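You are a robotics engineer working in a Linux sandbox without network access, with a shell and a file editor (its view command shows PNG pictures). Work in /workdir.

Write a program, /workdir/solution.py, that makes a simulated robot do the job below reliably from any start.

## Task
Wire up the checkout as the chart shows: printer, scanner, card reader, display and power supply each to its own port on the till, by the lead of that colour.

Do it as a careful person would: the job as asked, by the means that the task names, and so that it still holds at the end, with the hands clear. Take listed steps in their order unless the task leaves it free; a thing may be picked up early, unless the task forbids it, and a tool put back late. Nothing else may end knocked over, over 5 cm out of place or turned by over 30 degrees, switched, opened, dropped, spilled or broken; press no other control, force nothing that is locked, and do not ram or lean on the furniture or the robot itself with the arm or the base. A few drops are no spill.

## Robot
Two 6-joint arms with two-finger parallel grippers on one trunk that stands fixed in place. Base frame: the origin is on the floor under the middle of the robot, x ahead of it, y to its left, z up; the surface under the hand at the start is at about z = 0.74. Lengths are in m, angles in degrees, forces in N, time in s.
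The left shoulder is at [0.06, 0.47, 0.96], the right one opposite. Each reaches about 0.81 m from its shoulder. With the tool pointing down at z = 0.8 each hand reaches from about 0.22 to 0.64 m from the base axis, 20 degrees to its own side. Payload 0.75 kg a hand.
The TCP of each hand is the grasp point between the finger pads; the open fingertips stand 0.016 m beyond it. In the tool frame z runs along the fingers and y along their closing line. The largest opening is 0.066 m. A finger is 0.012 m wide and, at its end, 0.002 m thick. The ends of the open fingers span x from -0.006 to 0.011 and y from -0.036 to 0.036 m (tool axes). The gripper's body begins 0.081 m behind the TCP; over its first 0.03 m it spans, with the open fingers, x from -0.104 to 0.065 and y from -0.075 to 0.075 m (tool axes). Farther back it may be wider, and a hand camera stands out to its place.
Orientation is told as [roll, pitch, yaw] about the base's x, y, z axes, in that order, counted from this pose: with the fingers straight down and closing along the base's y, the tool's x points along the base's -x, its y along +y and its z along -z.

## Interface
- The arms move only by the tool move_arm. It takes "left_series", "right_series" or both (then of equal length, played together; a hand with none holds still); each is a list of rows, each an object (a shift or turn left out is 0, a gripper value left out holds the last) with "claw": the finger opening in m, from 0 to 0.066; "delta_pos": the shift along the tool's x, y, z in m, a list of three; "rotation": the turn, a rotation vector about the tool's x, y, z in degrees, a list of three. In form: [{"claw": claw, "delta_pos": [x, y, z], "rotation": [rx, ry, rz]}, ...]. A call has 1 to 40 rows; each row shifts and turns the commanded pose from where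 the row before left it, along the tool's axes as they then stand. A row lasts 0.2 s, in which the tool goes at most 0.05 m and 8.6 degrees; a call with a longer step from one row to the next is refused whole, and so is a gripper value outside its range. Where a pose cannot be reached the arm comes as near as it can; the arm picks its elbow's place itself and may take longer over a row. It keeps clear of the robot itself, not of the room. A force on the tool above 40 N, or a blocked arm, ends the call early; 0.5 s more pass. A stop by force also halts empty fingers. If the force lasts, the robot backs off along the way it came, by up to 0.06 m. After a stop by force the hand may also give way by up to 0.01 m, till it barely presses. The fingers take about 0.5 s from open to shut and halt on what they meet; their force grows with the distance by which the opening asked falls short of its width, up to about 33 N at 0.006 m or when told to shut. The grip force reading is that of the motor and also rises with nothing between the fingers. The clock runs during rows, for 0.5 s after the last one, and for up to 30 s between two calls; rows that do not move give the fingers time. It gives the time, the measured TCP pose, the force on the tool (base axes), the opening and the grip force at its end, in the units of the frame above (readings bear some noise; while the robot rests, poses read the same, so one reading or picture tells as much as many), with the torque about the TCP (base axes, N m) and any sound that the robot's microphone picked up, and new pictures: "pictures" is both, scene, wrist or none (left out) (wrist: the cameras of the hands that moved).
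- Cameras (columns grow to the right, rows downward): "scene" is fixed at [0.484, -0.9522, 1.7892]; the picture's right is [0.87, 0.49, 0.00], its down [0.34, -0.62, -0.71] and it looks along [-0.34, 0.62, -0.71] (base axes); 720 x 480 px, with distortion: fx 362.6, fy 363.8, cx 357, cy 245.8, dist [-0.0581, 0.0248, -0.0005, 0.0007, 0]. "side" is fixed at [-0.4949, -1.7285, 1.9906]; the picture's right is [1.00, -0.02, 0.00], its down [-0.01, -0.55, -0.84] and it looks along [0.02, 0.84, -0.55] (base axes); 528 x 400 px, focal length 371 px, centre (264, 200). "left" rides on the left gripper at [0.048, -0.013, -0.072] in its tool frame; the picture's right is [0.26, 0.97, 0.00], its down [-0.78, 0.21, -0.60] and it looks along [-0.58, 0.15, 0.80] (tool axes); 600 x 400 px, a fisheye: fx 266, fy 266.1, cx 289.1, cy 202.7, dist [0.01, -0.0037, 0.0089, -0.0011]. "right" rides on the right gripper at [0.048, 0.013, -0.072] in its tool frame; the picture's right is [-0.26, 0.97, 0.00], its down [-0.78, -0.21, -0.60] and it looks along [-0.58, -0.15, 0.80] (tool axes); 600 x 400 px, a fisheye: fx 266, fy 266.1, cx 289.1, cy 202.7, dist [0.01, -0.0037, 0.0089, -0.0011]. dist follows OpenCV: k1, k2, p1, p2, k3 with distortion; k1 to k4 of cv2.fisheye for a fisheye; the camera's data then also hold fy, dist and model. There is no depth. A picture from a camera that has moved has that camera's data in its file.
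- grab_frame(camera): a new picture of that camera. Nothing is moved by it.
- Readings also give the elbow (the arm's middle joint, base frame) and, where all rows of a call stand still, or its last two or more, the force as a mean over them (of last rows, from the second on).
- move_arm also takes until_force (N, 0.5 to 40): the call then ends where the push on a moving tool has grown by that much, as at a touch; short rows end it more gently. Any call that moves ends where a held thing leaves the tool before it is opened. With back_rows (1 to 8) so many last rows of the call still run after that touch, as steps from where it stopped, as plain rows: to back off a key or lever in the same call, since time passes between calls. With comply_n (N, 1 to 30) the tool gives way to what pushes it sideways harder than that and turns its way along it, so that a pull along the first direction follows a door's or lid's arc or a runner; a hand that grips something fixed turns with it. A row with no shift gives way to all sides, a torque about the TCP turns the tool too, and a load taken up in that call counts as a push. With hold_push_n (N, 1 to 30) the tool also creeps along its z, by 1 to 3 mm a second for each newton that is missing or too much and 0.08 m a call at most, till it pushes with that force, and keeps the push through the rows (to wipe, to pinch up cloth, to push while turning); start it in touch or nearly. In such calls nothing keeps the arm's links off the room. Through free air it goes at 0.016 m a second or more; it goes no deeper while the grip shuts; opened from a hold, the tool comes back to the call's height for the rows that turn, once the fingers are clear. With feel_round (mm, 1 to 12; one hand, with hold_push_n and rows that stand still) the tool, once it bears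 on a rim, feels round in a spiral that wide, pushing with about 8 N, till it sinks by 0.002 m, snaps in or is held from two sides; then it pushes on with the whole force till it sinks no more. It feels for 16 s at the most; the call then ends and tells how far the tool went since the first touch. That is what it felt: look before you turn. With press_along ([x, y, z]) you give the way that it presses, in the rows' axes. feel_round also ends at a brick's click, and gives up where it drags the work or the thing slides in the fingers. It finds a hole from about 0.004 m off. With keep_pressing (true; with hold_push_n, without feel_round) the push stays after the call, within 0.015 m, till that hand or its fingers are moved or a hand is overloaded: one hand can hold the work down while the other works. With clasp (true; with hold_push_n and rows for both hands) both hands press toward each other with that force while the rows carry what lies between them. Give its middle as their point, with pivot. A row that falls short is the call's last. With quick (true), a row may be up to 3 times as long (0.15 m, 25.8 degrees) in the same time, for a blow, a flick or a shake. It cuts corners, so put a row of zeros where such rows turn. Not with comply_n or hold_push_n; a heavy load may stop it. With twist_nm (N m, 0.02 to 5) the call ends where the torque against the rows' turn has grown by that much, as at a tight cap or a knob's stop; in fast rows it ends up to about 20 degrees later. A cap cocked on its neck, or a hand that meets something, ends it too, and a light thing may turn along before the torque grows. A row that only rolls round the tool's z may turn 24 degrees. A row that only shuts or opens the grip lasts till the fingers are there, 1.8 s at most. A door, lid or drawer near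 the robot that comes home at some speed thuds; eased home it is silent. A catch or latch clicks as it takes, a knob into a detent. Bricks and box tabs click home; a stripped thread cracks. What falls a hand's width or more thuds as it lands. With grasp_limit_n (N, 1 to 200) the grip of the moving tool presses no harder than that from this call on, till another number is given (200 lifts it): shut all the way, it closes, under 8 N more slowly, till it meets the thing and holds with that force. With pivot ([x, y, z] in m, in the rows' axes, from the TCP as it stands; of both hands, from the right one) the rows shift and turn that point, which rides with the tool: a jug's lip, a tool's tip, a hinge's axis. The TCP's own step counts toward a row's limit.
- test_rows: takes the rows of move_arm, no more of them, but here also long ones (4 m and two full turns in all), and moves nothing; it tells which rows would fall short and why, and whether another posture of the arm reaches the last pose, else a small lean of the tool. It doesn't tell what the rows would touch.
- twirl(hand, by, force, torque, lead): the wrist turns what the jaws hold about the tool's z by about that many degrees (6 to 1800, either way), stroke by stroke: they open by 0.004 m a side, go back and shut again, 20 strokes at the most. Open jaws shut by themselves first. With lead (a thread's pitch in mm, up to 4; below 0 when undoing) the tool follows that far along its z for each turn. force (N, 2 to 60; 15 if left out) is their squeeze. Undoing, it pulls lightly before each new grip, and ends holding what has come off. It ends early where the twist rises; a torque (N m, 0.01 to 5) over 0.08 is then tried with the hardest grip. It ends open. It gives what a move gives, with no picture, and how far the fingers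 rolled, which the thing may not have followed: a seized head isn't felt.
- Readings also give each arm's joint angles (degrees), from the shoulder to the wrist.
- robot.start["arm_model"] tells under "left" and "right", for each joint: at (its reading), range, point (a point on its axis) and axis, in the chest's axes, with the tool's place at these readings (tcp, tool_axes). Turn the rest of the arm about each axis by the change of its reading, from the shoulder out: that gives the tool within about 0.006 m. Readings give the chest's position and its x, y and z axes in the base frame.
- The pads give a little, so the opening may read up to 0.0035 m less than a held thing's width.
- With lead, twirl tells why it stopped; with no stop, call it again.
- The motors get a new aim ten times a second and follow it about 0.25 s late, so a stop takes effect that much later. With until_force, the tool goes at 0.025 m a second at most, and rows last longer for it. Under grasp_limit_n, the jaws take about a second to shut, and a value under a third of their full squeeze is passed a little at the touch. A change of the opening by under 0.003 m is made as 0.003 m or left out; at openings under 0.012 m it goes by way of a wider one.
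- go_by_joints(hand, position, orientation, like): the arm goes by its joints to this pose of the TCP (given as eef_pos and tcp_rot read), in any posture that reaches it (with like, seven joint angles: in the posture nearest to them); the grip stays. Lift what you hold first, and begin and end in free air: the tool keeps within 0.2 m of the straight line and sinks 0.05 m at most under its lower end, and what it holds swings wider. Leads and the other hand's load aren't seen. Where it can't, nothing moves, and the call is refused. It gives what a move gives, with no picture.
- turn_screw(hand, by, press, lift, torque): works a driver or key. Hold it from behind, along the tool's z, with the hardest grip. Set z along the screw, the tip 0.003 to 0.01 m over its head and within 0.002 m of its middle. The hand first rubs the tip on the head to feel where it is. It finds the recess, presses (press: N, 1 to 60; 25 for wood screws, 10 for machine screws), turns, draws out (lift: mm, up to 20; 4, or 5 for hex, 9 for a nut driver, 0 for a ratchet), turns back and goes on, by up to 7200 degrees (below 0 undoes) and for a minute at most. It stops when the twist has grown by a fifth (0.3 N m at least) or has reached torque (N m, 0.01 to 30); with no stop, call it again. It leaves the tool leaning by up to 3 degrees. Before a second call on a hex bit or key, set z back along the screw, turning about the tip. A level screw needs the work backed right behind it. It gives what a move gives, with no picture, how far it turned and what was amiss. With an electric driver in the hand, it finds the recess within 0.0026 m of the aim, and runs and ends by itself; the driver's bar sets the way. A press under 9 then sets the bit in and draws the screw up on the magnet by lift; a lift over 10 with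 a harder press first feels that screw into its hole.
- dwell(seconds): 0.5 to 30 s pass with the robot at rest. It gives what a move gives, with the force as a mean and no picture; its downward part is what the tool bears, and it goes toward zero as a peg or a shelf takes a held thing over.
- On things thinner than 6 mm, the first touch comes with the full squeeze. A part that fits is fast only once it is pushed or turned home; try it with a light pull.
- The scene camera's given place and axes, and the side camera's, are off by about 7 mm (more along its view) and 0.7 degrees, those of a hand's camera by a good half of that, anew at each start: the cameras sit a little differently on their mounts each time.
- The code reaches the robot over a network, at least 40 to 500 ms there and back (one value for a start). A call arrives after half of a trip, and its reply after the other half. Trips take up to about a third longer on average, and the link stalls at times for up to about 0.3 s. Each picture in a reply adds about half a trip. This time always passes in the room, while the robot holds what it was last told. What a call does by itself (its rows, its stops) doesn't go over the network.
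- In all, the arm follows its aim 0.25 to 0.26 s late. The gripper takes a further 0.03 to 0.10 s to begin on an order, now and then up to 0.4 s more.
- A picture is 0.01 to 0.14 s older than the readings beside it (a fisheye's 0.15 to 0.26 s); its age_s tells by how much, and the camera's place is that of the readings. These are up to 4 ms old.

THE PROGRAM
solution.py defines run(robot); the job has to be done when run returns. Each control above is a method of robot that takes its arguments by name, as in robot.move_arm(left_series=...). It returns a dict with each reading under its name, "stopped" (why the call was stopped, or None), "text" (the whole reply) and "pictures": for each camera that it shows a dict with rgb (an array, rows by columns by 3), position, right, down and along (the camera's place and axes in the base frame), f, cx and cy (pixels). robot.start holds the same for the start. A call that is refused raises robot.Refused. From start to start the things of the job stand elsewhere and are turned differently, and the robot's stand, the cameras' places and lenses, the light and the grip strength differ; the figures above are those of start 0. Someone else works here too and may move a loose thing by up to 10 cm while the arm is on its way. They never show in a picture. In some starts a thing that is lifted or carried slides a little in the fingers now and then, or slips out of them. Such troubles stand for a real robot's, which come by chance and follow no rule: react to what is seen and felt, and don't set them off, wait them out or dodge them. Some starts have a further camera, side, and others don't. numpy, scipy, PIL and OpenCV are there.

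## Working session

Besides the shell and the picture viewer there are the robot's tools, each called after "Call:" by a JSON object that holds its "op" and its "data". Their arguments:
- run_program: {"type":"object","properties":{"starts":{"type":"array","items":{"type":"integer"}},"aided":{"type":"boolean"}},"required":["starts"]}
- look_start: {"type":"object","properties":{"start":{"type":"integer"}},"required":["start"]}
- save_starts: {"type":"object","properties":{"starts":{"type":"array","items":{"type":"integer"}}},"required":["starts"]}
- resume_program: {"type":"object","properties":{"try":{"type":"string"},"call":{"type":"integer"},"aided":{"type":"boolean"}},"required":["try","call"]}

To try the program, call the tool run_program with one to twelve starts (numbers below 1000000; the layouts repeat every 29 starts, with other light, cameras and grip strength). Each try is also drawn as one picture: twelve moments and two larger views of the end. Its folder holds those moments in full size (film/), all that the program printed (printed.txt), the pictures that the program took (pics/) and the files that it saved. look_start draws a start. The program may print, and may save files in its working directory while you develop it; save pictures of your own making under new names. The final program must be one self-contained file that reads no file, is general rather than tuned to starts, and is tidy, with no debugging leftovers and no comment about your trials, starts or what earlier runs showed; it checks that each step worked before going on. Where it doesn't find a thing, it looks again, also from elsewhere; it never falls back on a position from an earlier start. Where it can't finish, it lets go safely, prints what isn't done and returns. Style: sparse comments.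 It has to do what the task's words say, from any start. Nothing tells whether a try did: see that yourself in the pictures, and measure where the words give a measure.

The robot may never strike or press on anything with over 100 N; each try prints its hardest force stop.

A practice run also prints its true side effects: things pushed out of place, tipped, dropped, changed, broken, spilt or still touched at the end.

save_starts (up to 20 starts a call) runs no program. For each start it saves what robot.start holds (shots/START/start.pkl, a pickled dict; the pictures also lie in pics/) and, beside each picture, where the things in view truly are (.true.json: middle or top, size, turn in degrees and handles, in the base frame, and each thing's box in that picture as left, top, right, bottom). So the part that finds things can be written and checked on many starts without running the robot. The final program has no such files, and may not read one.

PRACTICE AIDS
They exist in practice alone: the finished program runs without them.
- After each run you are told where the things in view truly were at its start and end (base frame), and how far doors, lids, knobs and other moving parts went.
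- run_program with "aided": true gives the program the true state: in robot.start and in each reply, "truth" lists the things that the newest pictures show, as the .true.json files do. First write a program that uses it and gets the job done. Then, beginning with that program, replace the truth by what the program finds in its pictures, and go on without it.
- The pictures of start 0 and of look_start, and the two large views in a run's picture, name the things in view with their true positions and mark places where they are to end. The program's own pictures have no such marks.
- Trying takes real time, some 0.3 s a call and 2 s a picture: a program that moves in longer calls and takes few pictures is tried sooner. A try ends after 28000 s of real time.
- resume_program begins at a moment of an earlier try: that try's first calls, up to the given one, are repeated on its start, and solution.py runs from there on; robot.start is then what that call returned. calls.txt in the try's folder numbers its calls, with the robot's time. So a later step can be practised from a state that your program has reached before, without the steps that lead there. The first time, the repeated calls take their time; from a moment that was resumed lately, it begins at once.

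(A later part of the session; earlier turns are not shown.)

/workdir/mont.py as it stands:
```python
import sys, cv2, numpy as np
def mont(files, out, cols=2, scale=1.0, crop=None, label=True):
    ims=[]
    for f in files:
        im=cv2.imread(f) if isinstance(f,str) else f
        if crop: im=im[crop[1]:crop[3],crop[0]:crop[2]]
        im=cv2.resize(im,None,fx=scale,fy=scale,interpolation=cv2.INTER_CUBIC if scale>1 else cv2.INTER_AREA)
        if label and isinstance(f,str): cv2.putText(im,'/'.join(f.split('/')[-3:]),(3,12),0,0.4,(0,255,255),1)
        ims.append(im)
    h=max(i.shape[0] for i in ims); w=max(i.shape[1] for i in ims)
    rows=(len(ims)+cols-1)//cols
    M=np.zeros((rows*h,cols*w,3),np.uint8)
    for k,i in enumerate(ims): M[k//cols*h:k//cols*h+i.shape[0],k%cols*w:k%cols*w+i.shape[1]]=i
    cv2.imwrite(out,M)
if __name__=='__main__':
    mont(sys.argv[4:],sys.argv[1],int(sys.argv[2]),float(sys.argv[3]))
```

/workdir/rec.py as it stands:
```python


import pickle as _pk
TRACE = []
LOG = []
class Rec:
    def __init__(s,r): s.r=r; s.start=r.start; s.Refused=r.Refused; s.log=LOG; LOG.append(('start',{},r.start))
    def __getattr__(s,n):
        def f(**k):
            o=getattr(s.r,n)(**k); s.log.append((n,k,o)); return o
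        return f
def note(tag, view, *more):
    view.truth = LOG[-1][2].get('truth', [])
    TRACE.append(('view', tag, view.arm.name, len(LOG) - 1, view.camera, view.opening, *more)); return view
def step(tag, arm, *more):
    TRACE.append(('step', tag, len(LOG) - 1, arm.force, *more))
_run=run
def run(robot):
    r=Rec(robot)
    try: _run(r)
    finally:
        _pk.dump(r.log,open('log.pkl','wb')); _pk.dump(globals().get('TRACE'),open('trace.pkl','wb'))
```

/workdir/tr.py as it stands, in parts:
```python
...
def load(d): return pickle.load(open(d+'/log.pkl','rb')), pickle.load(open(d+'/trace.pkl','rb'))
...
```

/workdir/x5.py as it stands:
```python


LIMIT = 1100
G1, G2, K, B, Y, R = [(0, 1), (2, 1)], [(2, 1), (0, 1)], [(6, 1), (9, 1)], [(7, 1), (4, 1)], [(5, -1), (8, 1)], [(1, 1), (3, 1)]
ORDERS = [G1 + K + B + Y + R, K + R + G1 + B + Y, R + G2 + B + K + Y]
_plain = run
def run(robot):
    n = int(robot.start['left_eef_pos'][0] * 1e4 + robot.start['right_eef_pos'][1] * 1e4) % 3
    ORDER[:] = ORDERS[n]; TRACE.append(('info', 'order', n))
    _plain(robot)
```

View /workdir/v/a.png

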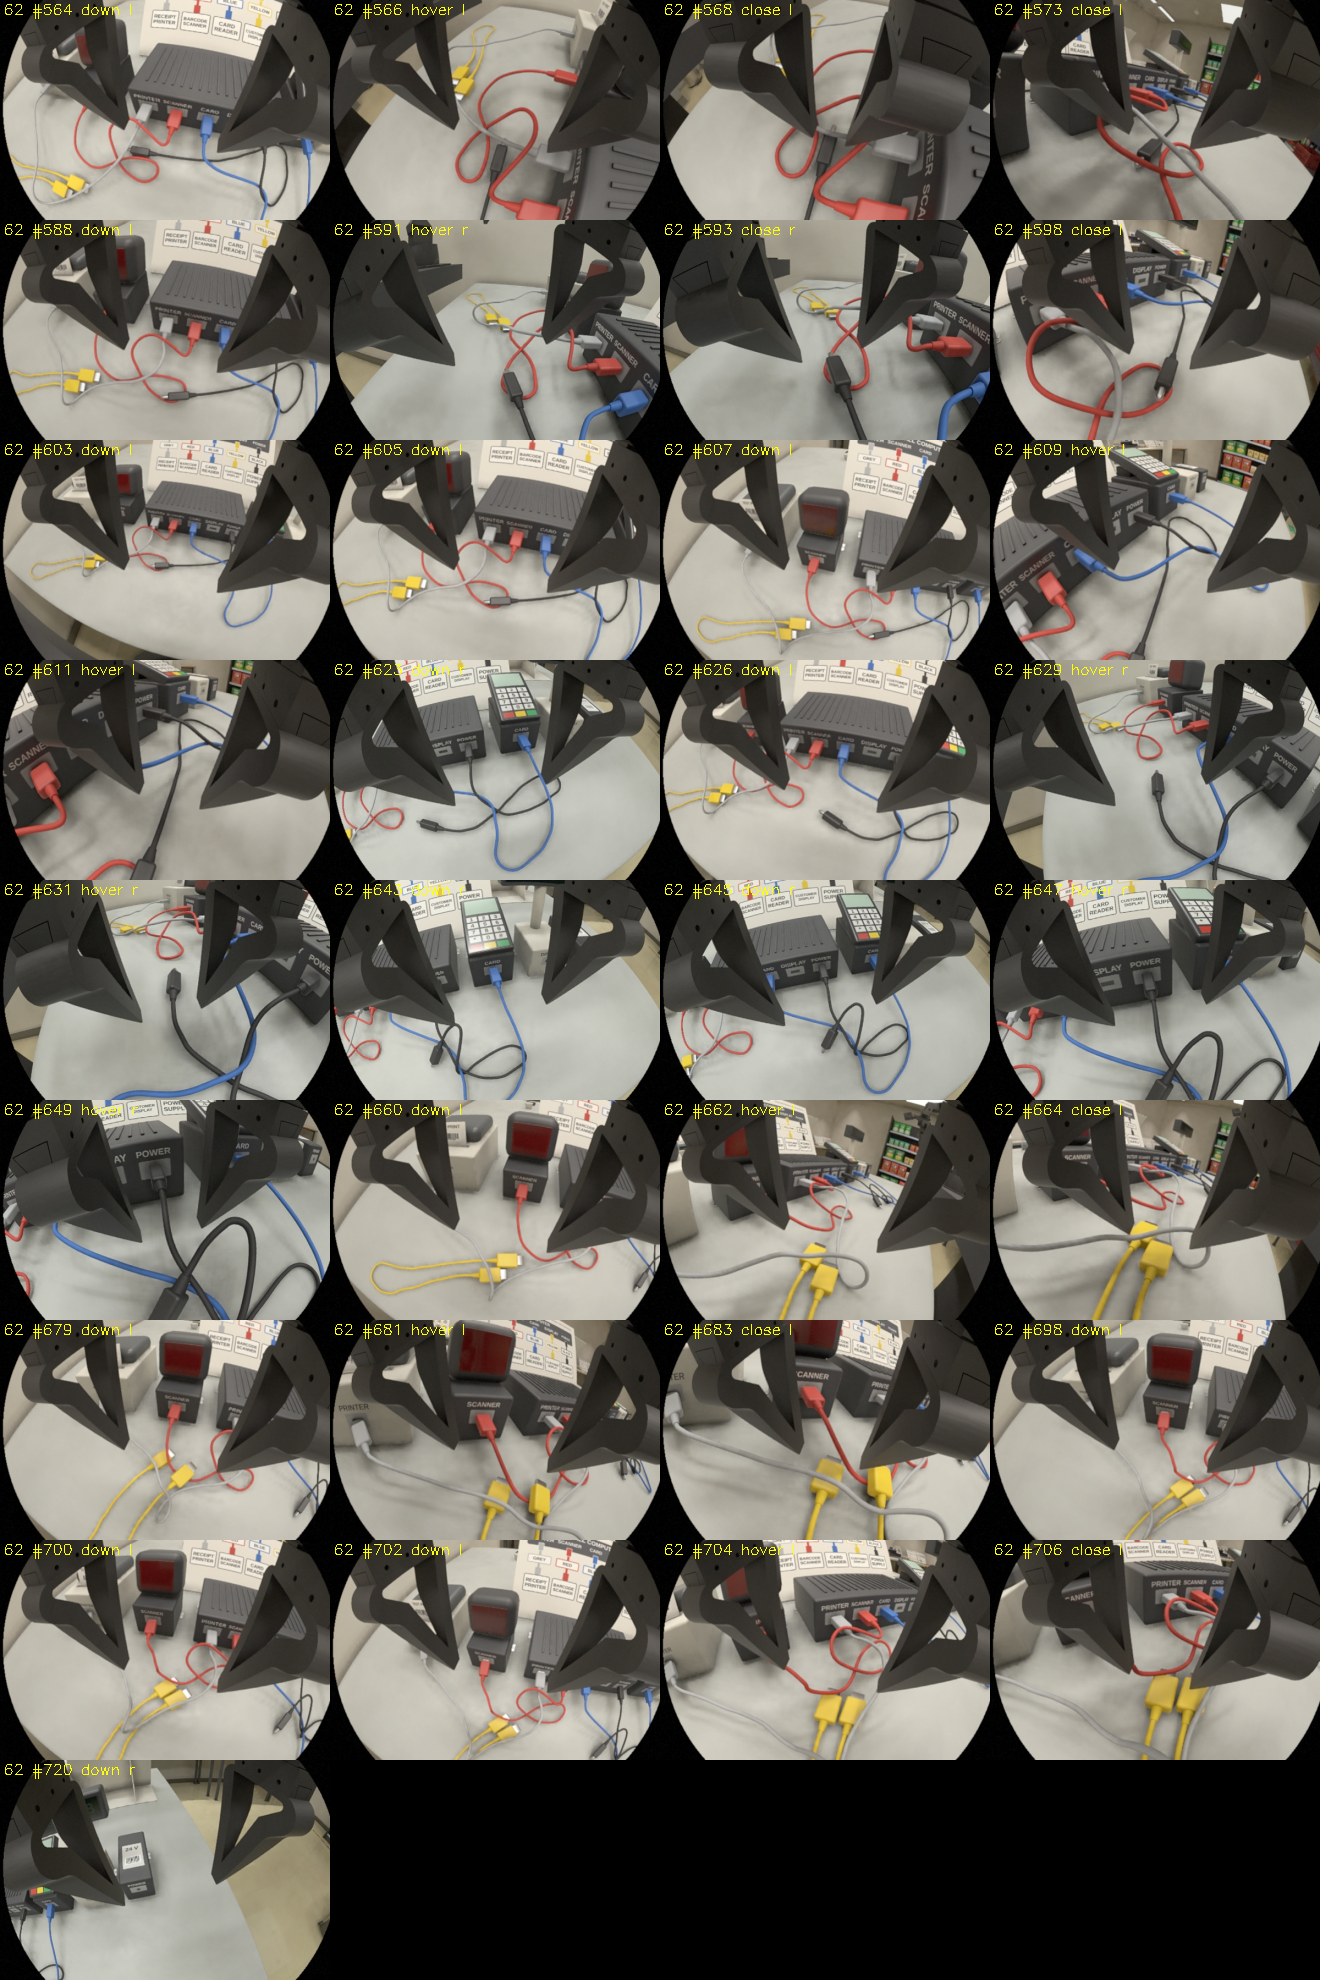

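```bash
cd /workdir; ls shots | tr '\n' ' '; python - <<'E'
import json,glob,cv2,numpy as np
from mont import mont
ims=[]
for s in (0,3,7,12):
    f=glob.glob(f'shots/{s}/pics/*scene.png')[0]; ims.append(cv2.imread(f))
mont(ims,'v/a.png',2)
t=json.load(open(glob.glob('shots/0/pics/*scene.true.json')[0]))
for x in (t if isinstance(t,list) else t.get('things',t)):
    if 'plug' not in x['name']: print({k:v for k,v in x.items() if k not in('box',)})
E
```

```text
0 1 10 11 12 13 14 15 16 17 18 19 2 20 21 22 23 24 25 26 27 28 3 4 5 6 7 8 9 {'name': 'grey lead', 'centre': [0.409, -0.145, 0.742], 'corners': [[0.401, -0.222, 0.745], [0.49, -0.105, 0.742], [0.428, -0.075, 0.742], [0.335, -0.209, 0.742]], 'top_z': 0.745}
{'name': 'red lead', 'centre': [0.45, 0.267, 0.742], 'corners': [[0.462, 0.171, 0.742], [0.493, 0.18, 0.742], [0.433, 0.382, 0.745], [0.397, 0.365, 0.745]], 'top_z': 0.745}
{'name': 'blue lead', 'centre': [0.303, -0.246, 0.743], 'corners': [[0.302, -0.346, 0.742], [0.337, -0.136, 0.746], [0.297, -0.132, 0.746], [0.276, -0.341, 0.742]], 'top_z': 0.746}
{'name': 'yellow lead', 'centre': [0.331, 0.292, 0.742], 'corners': [[0.345, 0.179, 0.745], [0.355, 0.385, 0.742], [0.322, 0.39, 0.742], [0.305, 0.181, 0.745]], 'top_z': 0.745}
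{'name': 'black lead', 'centre': [0.407, -0.036, 0.743], 'corners': [[0.373, -0.092, 0.742], [0.493, -0.031, 0.742], [0.43, 0.043, 0.746], [0.318, -0.051, 0.742]], 'top_z': 0.746}
```

View /workdir/v/a.png

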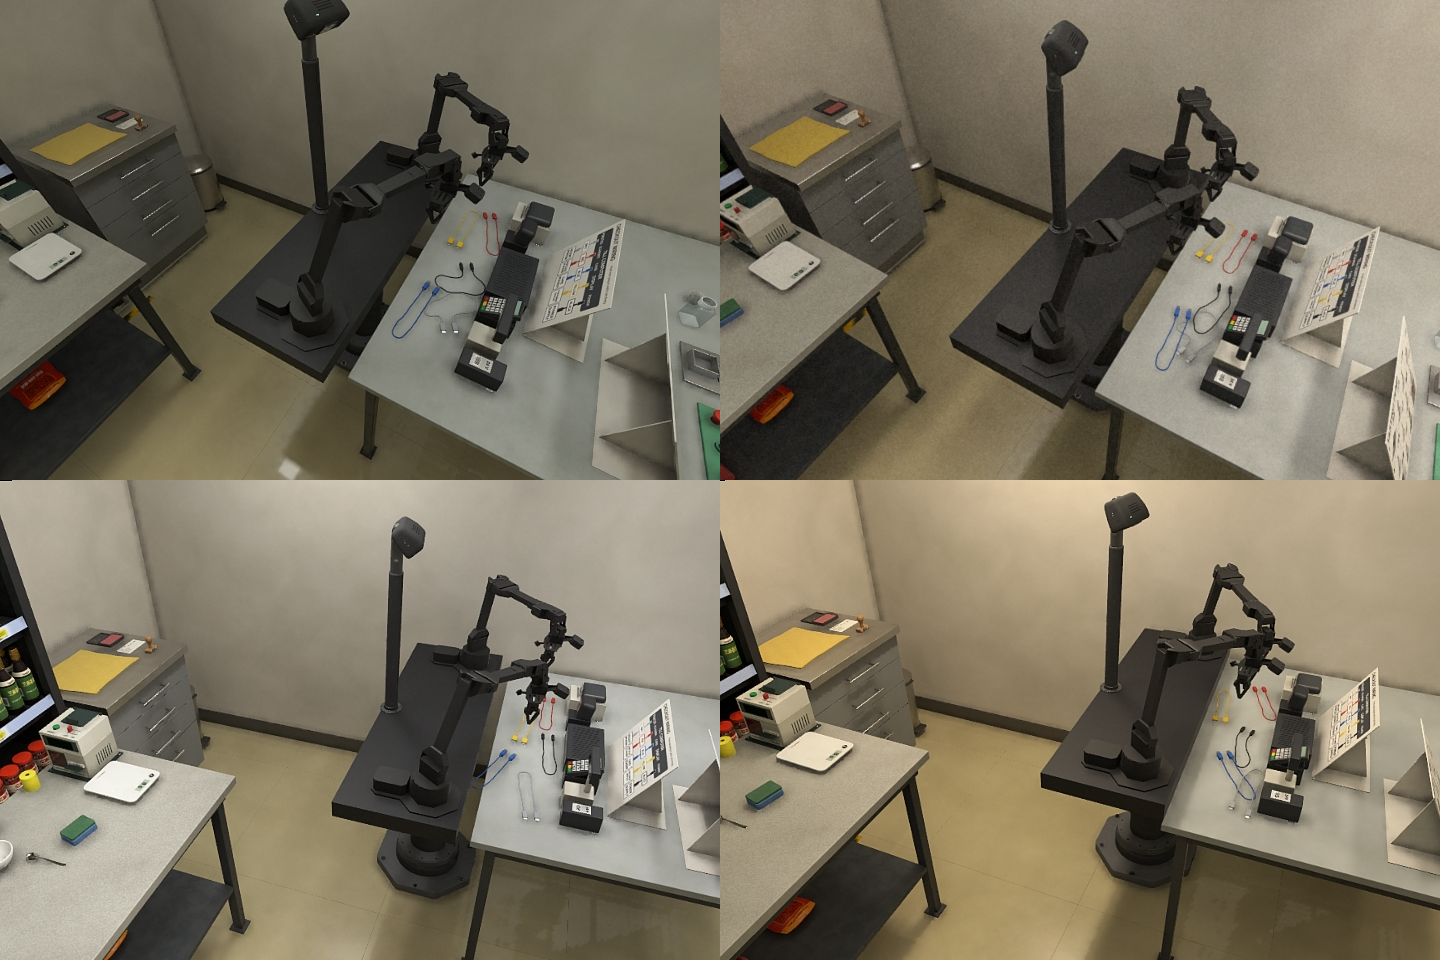

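```bash
cd /workdir; cat build.sh; wc -l src/*.py x5.py rec.py
```

```text
#!/bin/bash
cd /workdir; cat src/[a-z]_*.py "$@" > solution.py; cat src/[a-z]_*.py > core.py; echo "TRACE=[]" >> core.py; python -m py_compile solution.py
  150 src/a_geom.py
  124 src/b_view.py
  126 src/c_row.py
  200 src/c_zplug.py
  235 src/d_arm.py
  213 src/d_find.py
  197 src/e_plan.py
  465 src/f_job.py
   10 x5.py
   22 rec.py
 1742 total
```

```bash
cd /workdir; cat src/a_geom.py src/b_view.py src/c_row.py
```

```text
"""Wires up the checkout: each lead is found, taken by its plugs and pushed into its two sockets.

All places are kept in the frame of the row of devices: its origin is on the table below the till's
middle port, x goes into the devices, y to the left and z up. The hand cameras measure that frame.
"""
from collections import namedtuple
from itertools import combinations, product

import cv2
import numpy as np
from scipy.optimize import least_squares
from scipy.spatial import ConvexHull
from scipy.spatial.transform import Rotation

MM, DEG = 1e-3, np.pi / 180
UNIT = np.array([MM] * 3 + [DEG] * 3)
DOWN = np.diag([-1.0, 1.0, -1.0])


# ---- Geometry ----

def frame(rotation=np.eye(3), position=(0, 0, 0)):
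    pose = np.eye(4)
    pose[:3, :3], pose[:3, 3] = rotation, position
    return pose


def shift(x=0, y=0, z=0):
    return frame(position=(x, y, z))


def rot_x(a):
    c, s = np.cos(a), np.sin(a)
    return np.array([[1, 0, 0], [0, c, -s], [0, s, c]])


def rot_y(a):
    c, s = np.cos(a), np.sin(a)
    return np.array([[c, 0, s], [0, 1, 0], [-s, 0, c]])


def rot_z(a):
    c, s = np.cos(a), np.sin(a)
    return np.array([[c, -s, 0], [s, c, 0], [0, 0, 1]])


def twist(v):
    return frame(cv2.Rodrigues(np.array(v[3:6], float))[0], v[:3])


def untwist(pose):
    return np.r_[pose[:3, 3], Rotation.from_matrix(pose[:3, :3]).as_rotvec()]


def inv(pose):
    return frame(pose[:3, :3].T, -pose[:3, :3].T @ pose[:3, 3])


def apply(pose, points):
    return np.asarray(points) @ pose[:3, :3].T + pose[:3, 3]


def unit(v):
    return v / (np.linalg.norm(v, axis=-1, keepdims=True) + 1e-12)


def orthonormal(columns):
    u, _, vt = np.linalg.svd(np.array(columns, float).T)
    return u @ vt


def hand_pose(position, pitch=0, yaw=0, lean=0):
    return frame(rot_z(yaw * DEG) @ rot_x(lean * DEG) @ rot_y(pitch * DEG) @ DOWN, position)


def hand_angles(pose):
    """The pitch, yaw and lean of hand_pose."""
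    return Rotation.from_matrix(pose[:3, :3] @ DOWN).as_euler('ZXY', degrees=True)[[2, 0, 1]]


def heading(pose):
    return np.arctan2(pose[1, 0], pose[0, 0]) / DEG


def wrap(degrees):
    return (degrees + 180) % 360 - 180


def between(a, b, u):
    turn = untwist(inv(a) @ b) * [0, 0, 0, u, u, u]
    return frame((a @ twist(turn))[:3, :3], a[:3, 3] + u * (b[:3, 3] - a[:3, 3]))


def lattice(*axes):
    return np.stack(np.meshgrid(*axes), -1).reshape(-1, len(axes))


def linearise(f, n):
    r = f(np.zeros(n))
    return r, np.stack([(f(step) - r) / 1e-3 for step in np.eye(n) * 1e-3], 1)


# ---- Kinematics (base frame; side is +1 for the left arm, -1 for the right) ----

UPPER_ARM, FOREARM, HAND = np.array([0.0596, 0, 0.3]), 0.3, 0.1998
LIMITS = np.array([[-175, -104, 2, -175, -105, -175], [175, 70, 178, 175, 126, 175]]) * DEG


def chain(side, q):
    """The tool's pose, and a point on each joint's axis with the axis."""
    shoulder = np.array([0.06, 0.47 * side, 0.96])
    r1 = rot_z(-side * q[0])
    r3 = r1 @ rot_y(q[1] + q[2])
    r4 = r3 @ rot_z(-side * q[3])
    r6 = r4 @ rot_y(q[4]) @ rot_z(-side * q[5])
    elbow = shoulder + r1 @ rot_y(q[1]) @ UPPER_ARM
    wrist = elbow + r3[:, 2] * FOREARM
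    axes = [[0, 0, -side], r1[:, 1], r1[:, 1], -side * r3[:, 2], r4[:, 1], -side * r6[:, 2]]
    return frame(r6, wrist + r6[:, 2] * HAND), np.array([shoulder] * 2 + [elbow] + [wrist] * 3), np.array(axes)


def forward(side, q):
    return chain(side, q)[0]


def inverse(side, pose):
    """Joint angles for a pose; beyond its reach the arm is stretched toward it."""
    w = pose[:3, 3] - pose[:3, 2] * HAND - [0.06, 0.47 * side, 0.96]
    upper, bend = np.linalg.norm(UPPER_ARM), np.arctan2(UPPER_ARM[0], UPPER_ARM[2])
    elbow = np.arccos(np.clip((w @ w - upper ** 2 - FOREARM ** 2) / (2 * upper * FOREARM), -1, 1))
    azimuth = np.arctan2(w[1], w[0])
    q2 = np.arctan2(np.hypot(w[0], w[1]), w[2]) - bend
    q2 -= np.arctan2(FOREARM * np.sin(elbow), upper + FOREARM * np.cos(elbow))
    m = (rot_z(azimuth) @ rot_y(q2 + elbow + bend)).T @ pose[:3, :3]
    return np.array([-side * azimuth, q2, elbow + bend, -side * np.arctan2(m[1, 2], m[0, 2]),
                     np.arccos(np.clip(m[2, 2], -1, 1)), -side * np.arctan2(m[2, 1], -m[2, 0])])


def jacobian(side, q, point):
    _, on_axis, axes = chain(side, q)
    return np.vstack([np.cross(axes, point - on_axis).T, axes.T])


def weight_torques(side, q):
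    tool, on_axis, axes = chain(side, q)
    shoulder, elbow, wrist = on_axis[1:4]
    links = [(0.8, 0.3 * shoulder + 0.7 * elbow, 2), (0.7, 0.4 * elbow + 0.6 * wrist, 3),
             (0.65, wrist + 0.09 * tool[:3, 2] - 0.013 * tool[:3, 0], 6)]
    return sum(np.sum(np.cross(at - on_axis, [0, 0, -9.81 * mass]) * axes, 1) * (np.arange(6) < joints)
               for mass, at, joints in links)


# ---- Pictures ----

def sample(image, uv):
    grid = uv.astype(np.float32).reshape(uv.shape[0], -1, 2)
    values = cv2.remap(image, grid, None, cv2.INTER_LINEAR, borderMode=cv2.BORDER_REPLICATE)
    return values.reshape(uv.shape[:-1] + image.shape[2:])


def blocked(planes, eye, rays, margin=0.0):
    """Which segments from eye to eye + ray pass through the convex solid with these planes."""
    slope = rays @ planes[:, :3].T
    at = (margin - planes[:, :3] @ eye - planes[:, 3]) / np.where(np.abs(slope) < 1e-12, 1e-12, slope)
    return np.where(slope < 0, at, 0).max(-1, initial=0) < np.where(slope > 0, at, 1).min(-1, initial=1)


# One finger in the tool frame (mm), with y counted from its pad.
BLADE = [(-0.65, 0, 15.3), (9, 0, 15.3), (8.6, 1.5, 16), (-0.65, 1.5, 15.3), (-26.1, 7, -54),
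         (18, 21.8, -30), (18, 5, -30), (-24, 27, -54), (15, 7, -54)]
KNUCKLE = [(x, y, z) for y in (8, 29) for x, z in ((18, -32), (25, -39), (27, -50), (19, -90), (-24, -90), (-24, -52))]
FINGER = [ConvexHull(np.array(part) * MM).equations for part in (BLADE, KNUCKLE)]
FINGER_EDGES = [((-0.65, -0.09, 15.2), (-26.1, 6.98, -54), (-1, -1, 0), np.linspace(0.03, 0.9, 24)),
                ((-0.65, -0.09, 15.2), (11, 0.08, 15.47), (0, -1, 1), np.linspace(0.2, 0.8, 5)),
                ((8.6, 0.96, 17.5), (18, 21.75, -30), (1, 1, 1), np.linspace(0.04, 0.6, 16))]


def best_peak(rise, steps, reach, trust=1.0):
    """The place and height of each row's best peak, favouring the middle."""
    a, b, c = rise[:, :-2], rise[:, 1:-1], rise[:, 2:]
    height = ((b >= a) & (b >= c)) * b * trust
    pick = np.arange(len(rise)), np.argmax(height * np.exp(-0.5 * (steps / reach) ** 2), 1)
    a, b, c = a[pick], b[pick], c[pick]
    return steps[pick[1]] + 0.5 * np.clip(0.5 * (a - c) / np.minimum(a - 2 * b + c, -1e-6), -1, 1), height[pick]


class Edges:
    """Points on edges, each with the edge's direction, its outward normal and the sign of its contrast."""

    def __init__(self, rows):
        self.at, self.along, self.out, self.sign = (np.array(column, float) for column in zip(*rows))


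class View:
    """A hand camera's picture with the arm's state; camera is its pose in the row's frame."""

    def __init__(self, picture, arm):
        self.rgb = cv2.GaussianBlur(picture['rgb'].astype(np.float32), (0, 0), 0.7)
        self.grey, self.relative = self.rgb.mean(2), None
        self.focal = np.array([picture['f'], picture['fy']])
        self.centre = np.array([picture['cx'], picture['cy']])
        self.lens = picture['dist']
        self.arm, self.q, self.reading, self.opening = arm, arm.q, arm.reading, arm.opening
        self.camera = arm.pose() @ arm.mount

    def pixels(self, points):
        radius = np.hypot(points[..., 0], points[..., 1]) + 1e-12
        angle = np.arctan2(radius, points[..., 2])
        a2, k = angle * angle, self.lens
        bent = angle * (1 + a2 * (k[0] + a2 * (k[1] + a2 * (k[2] + a2 * k[3]))))
        return points[..., :2] * (bent / radius)[..., None] * self.focal + self.centre

    def framed(self, uv, margin=6):
        inside = (uv > margin).all(-1) & (uv < np.array(self.grey.shape[::-1]) - 1 - margin).all(-1)
        return inside & (np.linalg.norm(uv - self.centre, axis=-1) < 290)

    def sees(self, points, margin=1.2 * MM):
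        """Which points (camera frame) are in the picture and not behind a finger."""
        seen = self.framed(self.pixels(points))
        rays = points @ self.arm.mount[:3, :3].T
        for mirror in ([1, 1, 1], [1, -1, 1]):
            for part in FINGER:
                seen &= ~blocked(part, self.arm.mount[:3, 3] * mirror - [0, self.opening / 2, 0], rays * mirror, margin)
        return seen

    def across(self, edges, pose, reach):
        """For a model at pose (camera frame): its pixels, normals, search lines, their steps, and pixels per mm."""
        uv = self.pixels(apply(pose, edges.at))
        along = unit(self.pixels(apply(pose, edges.at + 1e-4 * edges.along)) - uv)
        normal = along[:, ::-1] * [1, -1]
        scale = np.sum(normal * (self.pixels(apply(pose, edges.at + MM * edges.out)) - uv), 1)
        normal *= np.sign(scale)[:, None]
        steps = np.arange(-reach, reach + 0.01, 0.5)
        grid = uv[:, None, None] + steps[:, None, None] * normal[:, None, None] + [[-1], [0], [1]] * along[:, None, None]
        return uv, normal, grid, steps, np.abs(scale)

    def find_edges(self, edges, pose, reach):
        """Where the model's edges are found in the picture, their normals, strengths and pixels per mm."""
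        uv, normal, grid, steps, scale = self.across(edges, pose, reach + 1)
        profile = sample(self.grey, grid).mean(2)
        offset, strength = best_peak((profile[:, 2:] - profile[:, :-2]) * edges.sign[:, None], steps[2:-2], reach)
        return uv + offset[:, None] * normal, normal, strength, scale

    def misfit(self, points, found, normal):
        return np.sum((self.pixels(points) - found) * normal, 1)


def robust_fit(residuals, x, spread, scale):
    """Gauss-Newton steps with Cauchy weights and a prior about zero. Gives x, the misfits and their information."""
    for _ in range(4):
        r, jac = linearise(lambda d: residuals(x + d), len(x))
        weighted = jac.T / (scale ** 2 + r ** 2)
        x = x - np.linalg.solve(weighted @ jac + np.diag(spread ** -2.0), weighted @ r + x / spread ** 2)
    return x, residuals(x), weighted @ jac


def fit_mount(views, guess):
    """The camera's true place on the hand, from the outlines of the fingers."""
    models = [Edges([((np.add(a, np.subtract(b, a) * u) * MM + [0, view.opening / 2, 0]) * mirror,
                      unit(np.subtract(b, a)) * mirror, np.multiply(out, mirror), 1)
                     for mirror in ([1, 1, 1], [1, -1, 1]) for a, b, out, us in FINGER_EDGES for u in us])
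              for view in views]
    x = np.zeros(6)
    for reach in (30, 20, 12, 8, 5, 3, 3):
        found = []
        for view, edges in zip(views, models):
            uv, normal, strength, _ = view.find_edges(edges, inv(guess @ twist(x * UNIT)), reach)
            far_side = (edges.at[:, 1] * guess[1, 3] > 0) & (edges.out[:, 0] <= 0) & (view.opening < 0.03)
            use = (strength > 8) & view.framed(uv) & ~far_side
            found.append((view, edges.at[use], uv[use], normal[use]))
        x, r, _ = robust_fit(lambda x: np.concatenate([view.misfit(apply(inv(guess @ twist(x * UNIT)), at), uv, normal)
                                                       for view, at, uv, normal in found]),
                             x, np.array([2.5, 2.5, 5, 0.3, 0.3, 0.3]), max(reach / 10, 0.3))
    return guess @ twist(x * UNIT), np.sum(np.abs(r) < 0.5) / sum(len(edges.at) for edges in models)


# ---- The row of devices ----

# The sockets from left to right (printer, scanner, the till's five, card reader, display, power supply),
# each with the lead that the chart gives it.
SOCKET_Y = np.array([345, 195, 90, 45, 0, -45, -90, -185, -290, -385]) * MM
SOCKET_LEAD = ['grey', 'red', 'grey', 'red', 'blue', 'yellow', 'black', 'blue', 'yellow', 'black']
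SOCKET_Z = 40 * MM
PALE_DEVICES = (0, 8)
HOLE = {'grey': (6.72, 2.88), 'red': (6.72, 2.88), 'blue': (6.62, 4.53), 'yellow': (7.63, 2.88), 'black': (3.06, 3.06)}
DARK_FEET = ((195, 33), (0, 118), (-185, 35), (-385, 28))


def row_edges():
    rows = []
    for k, y in enumerate(SOCKET_Y / MM):
        plate, (a, b) = 1 if k in PALE_DEVICES else -1, HOLE[SOCKET_LEAD[k]]
        for s in (1, -1):
            rows += [((0, y + u, 40.1 + 9.65 * s), (0, 1, 0), (0, 0, s), plate) for u in np.linspace(-12, 12, 7)]
            rows += [((0, y + 15.1 * s, 40 + u), (0, 0, 1), (0, s, 0), plate) for u in (-6, -2, 2, 6)]
            if a > b:
                rows += [((0, y + u * a, 40 + b * s), (0, 1, 0), (0, 0, s), 1) for u in (-0.45, 0, 0.45)]
                rows += [((0, y + a * s, 40), (0, 0, 1), (0, s, 0), 1)]
            else:
                rows += [((0, y + a * s * c, 40 + a * s * n), (0, -n, c), (0, s * c, s * n), 1)
                         for c, n in ((1, 0), (0.707, 0.707), (0, 1), (-0.707, 0.707))]
    for y, half in DARK_FEET:
        rows += [((1.6, y + u, 1), (0, 1, 0), (0, 0, -1), 1) for u in np.linspace(6 - half, half - 6, half // 5)]
    return Edges([(np.array(at) * MM, *rest) for at, *rest in rows])


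ROW = row_edges()


def track_row(view, camera, spread, reaches, hidden=None):
    """Refines the camera's pose on the row's edges. Gives it, its information, and the edges met and looked for."""
    x = np.zeros(6)
    for reach in reaches:
        to_camera = inv(camera @ twist(x * UNIT))
        uv, normal, strength, scale = view.find_edges(ROW, to_camera, reach)
        visible = view.sees(apply(to_camera, ROW.at)) & (scale > 0.55)
        if hidden:
            visible &= ~hidden(apply(to_camera, ROW.at))
        use = visible & (strength > 3)
        if use.sum() < 12:
            return camera, np.zeros((6, 6)), 0, max(visible.sum(), 1)
        x, r, information = robust_fit(
            lambda x: view.misfit(apply(inv(camera @ twist(x * UNIT)), ROW.at[use]), uv[use], normal[use]),
            x, spread, max(reach / 8, 0.25))
    return camera @ twist(x * UNIT), information, np.sum(np.abs(r) < 0.6), visible.sum()


def search_row(view, camera, span):
    """The shift of the camera, within span (mm), at which the row's edges show best."""
    use = view.sees(apply(inv(camera), ROW.at))
    if use.sum() < 12:
        return camera
    axes = [np.arange(-s, s + 0.1, step) * MM for s, step in zip(span, (3, 1.5, 1.5))]
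    shifts = np.stack(np.meshgrid(*axes), -1).reshape(-1, 1, 3)
    a, b = (sample(view.grey, view.pixels(apply(inv(camera), ROW.at[use] + s * ROW.out[use] - shifts)))
            for s in (1.3 * MM, -1.3 * MM))
    score = np.tanh((a - b) * ROW.sign[use] / (0.15 * (a + b) + 2)).sum(1)
    return shift(*shifts[score.argmax(), 0]) @ camera


def plate_peaks(view):
    """Likely socket plates: their (y, z) on the assumed front of the row, their pixels and their scores."""
    y, z = np.meshgrid(view.camera[1, 3] + 0.3 - np.arange(600) * MM, 0.12 - np.arange(170) * MM)
    points = apply(inv(view.camera), np.stack([0 * y, y, z], -1))
    uv = view.pixels(points)
    image = np.log(sample(view.grey, uv) + 8)
    best = np.full(image.shape, -1, np.float32)
    for size in (0.68, 0.76, 0.85, 0.95, 1.07, 1.2, 1.35, 1.5):
        a, b = int(21 * size), int(15 * size)
        u, v = np.abs(np.meshgrid(np.arange(-a, a + 1) / size, np.arange(-b, b + 1) / size))
        plate = cv2.GaussianBlur(((u < 15) & (v < 10)) - 0.7 * ((u < 5.5) & (v < 2.8)), (0, 0), 1)
        padded = cv2.copyMakeBorder(image, b, b, a, a, cv2.BORDER_REPLICATE)
        best = np.maximum(best, cv2.matchTemplate(padded, plate.astype(np.float32), cv2.TM_CCOEFF_NORMED))
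    window = np.ones((15, 25))
    best[cv2.erode(view.sees(points).astype(np.uint8), window) == 0] = -1
    i, j = np.nonzero((best == cv2.dilate(best, window)) & (best > 0.5))
    top = np.argsort(-best[i, j])[:14]
    i, j = i[top], j[top]
    return np.c_[y[i, j], z[i, j]], uv[i, j], best[i, j]


def lock_row(view):
    """The camera's pose from the plates in a picture of the till, when the row's place is only roughly known."""
    places, uv, scores = plate_peaks(view)
    places = places - [view.camera[1, 3], 0]
    matches = {}
    for three in combinations(np.argsort(-places[:, 0]), 3):
        y, z = places[list(three)].T
        gaps = -np.diff(y)
        if gaps.min() < 0.025 or gaps.max() > 0.075 or abs(z[1] - np.interp(-y[1], -y[::2], z[::2])) > 0.003:
            continue
        for first in (2, 3, 4):
            pairs = dict(zip(range(first, first + 3), three))
            for grown in (0.06, 0.11, 0.16):
                known, (y, z) = SOCKET_Y[list(pairs)], places[list(pairs.values())].T
                terms = np.vstack([np.c_[known, np.ones(len(y)), -known * y], [0, 0, 0.0015]])
                h = np.linalg.lstsq(terms, np.r_[y, 0], rcond=None)[0]
                want_y = (h[0] * SOCKET_Y + h[1]) / (1 + h[2] * SOCKET_Y)
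                want_z = np.c_[want_y, np.ones(10)] @ np.linalg.lstsq(np.c_[y, np.ones(len(y))], z, rcond=None)[0]
                for k in set(range(10)) - set(pairs) - set(PALE_DEVICES):
                    gap = np.abs(known - SOCKET_Y[k]).min()
                    off = np.hypot(places[:, 0] - want_y[k], 1.5 * (places[:, 1] - want_z[k]))
                    if gap < grown and off.min() < 0.003 + 0.1 * gap:
                        pairs[k] = off.argmin()
            matches[tuple(sorted(pairs.items()))] = scores[list(pairs.values())].sum()
    best = None, 0
    for pairs in sorted(matches, key=matches.get)[-3:]:
        sockets, peaks = np.array(pairs).T
        points = np.c_[0 * sockets, SOCKET_Y[sockets], SOCKET_Z + 0 * sockets]
        start = view.camera[:3, 3] * [1, 0, 1] + [0, np.mean(SOCKET_Y[sockets] - places[peaks, 0]), 0]

        def camera(x):
            return frame((twist(x) @ view.camera)[:3, :3], start + x[:3])

        fit = least_squares(lambda x: np.r_[(view.pixels(apply(inv(camera(x)), points)) - uv[peaks]).ravel(),
                                            x / [0.05, 0.1, 0.008, 0.07, 0.06, 0.08]], np.zeros(6))
        pose, _, met, sought = track_row(view, camera(fit.x), np.array([15.0] * 3 + [4] * 3), (4, 3, 2))
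        if met > max(best[1], 0.75 * sought, 110):
            best = pose, met
    return best[0]
```

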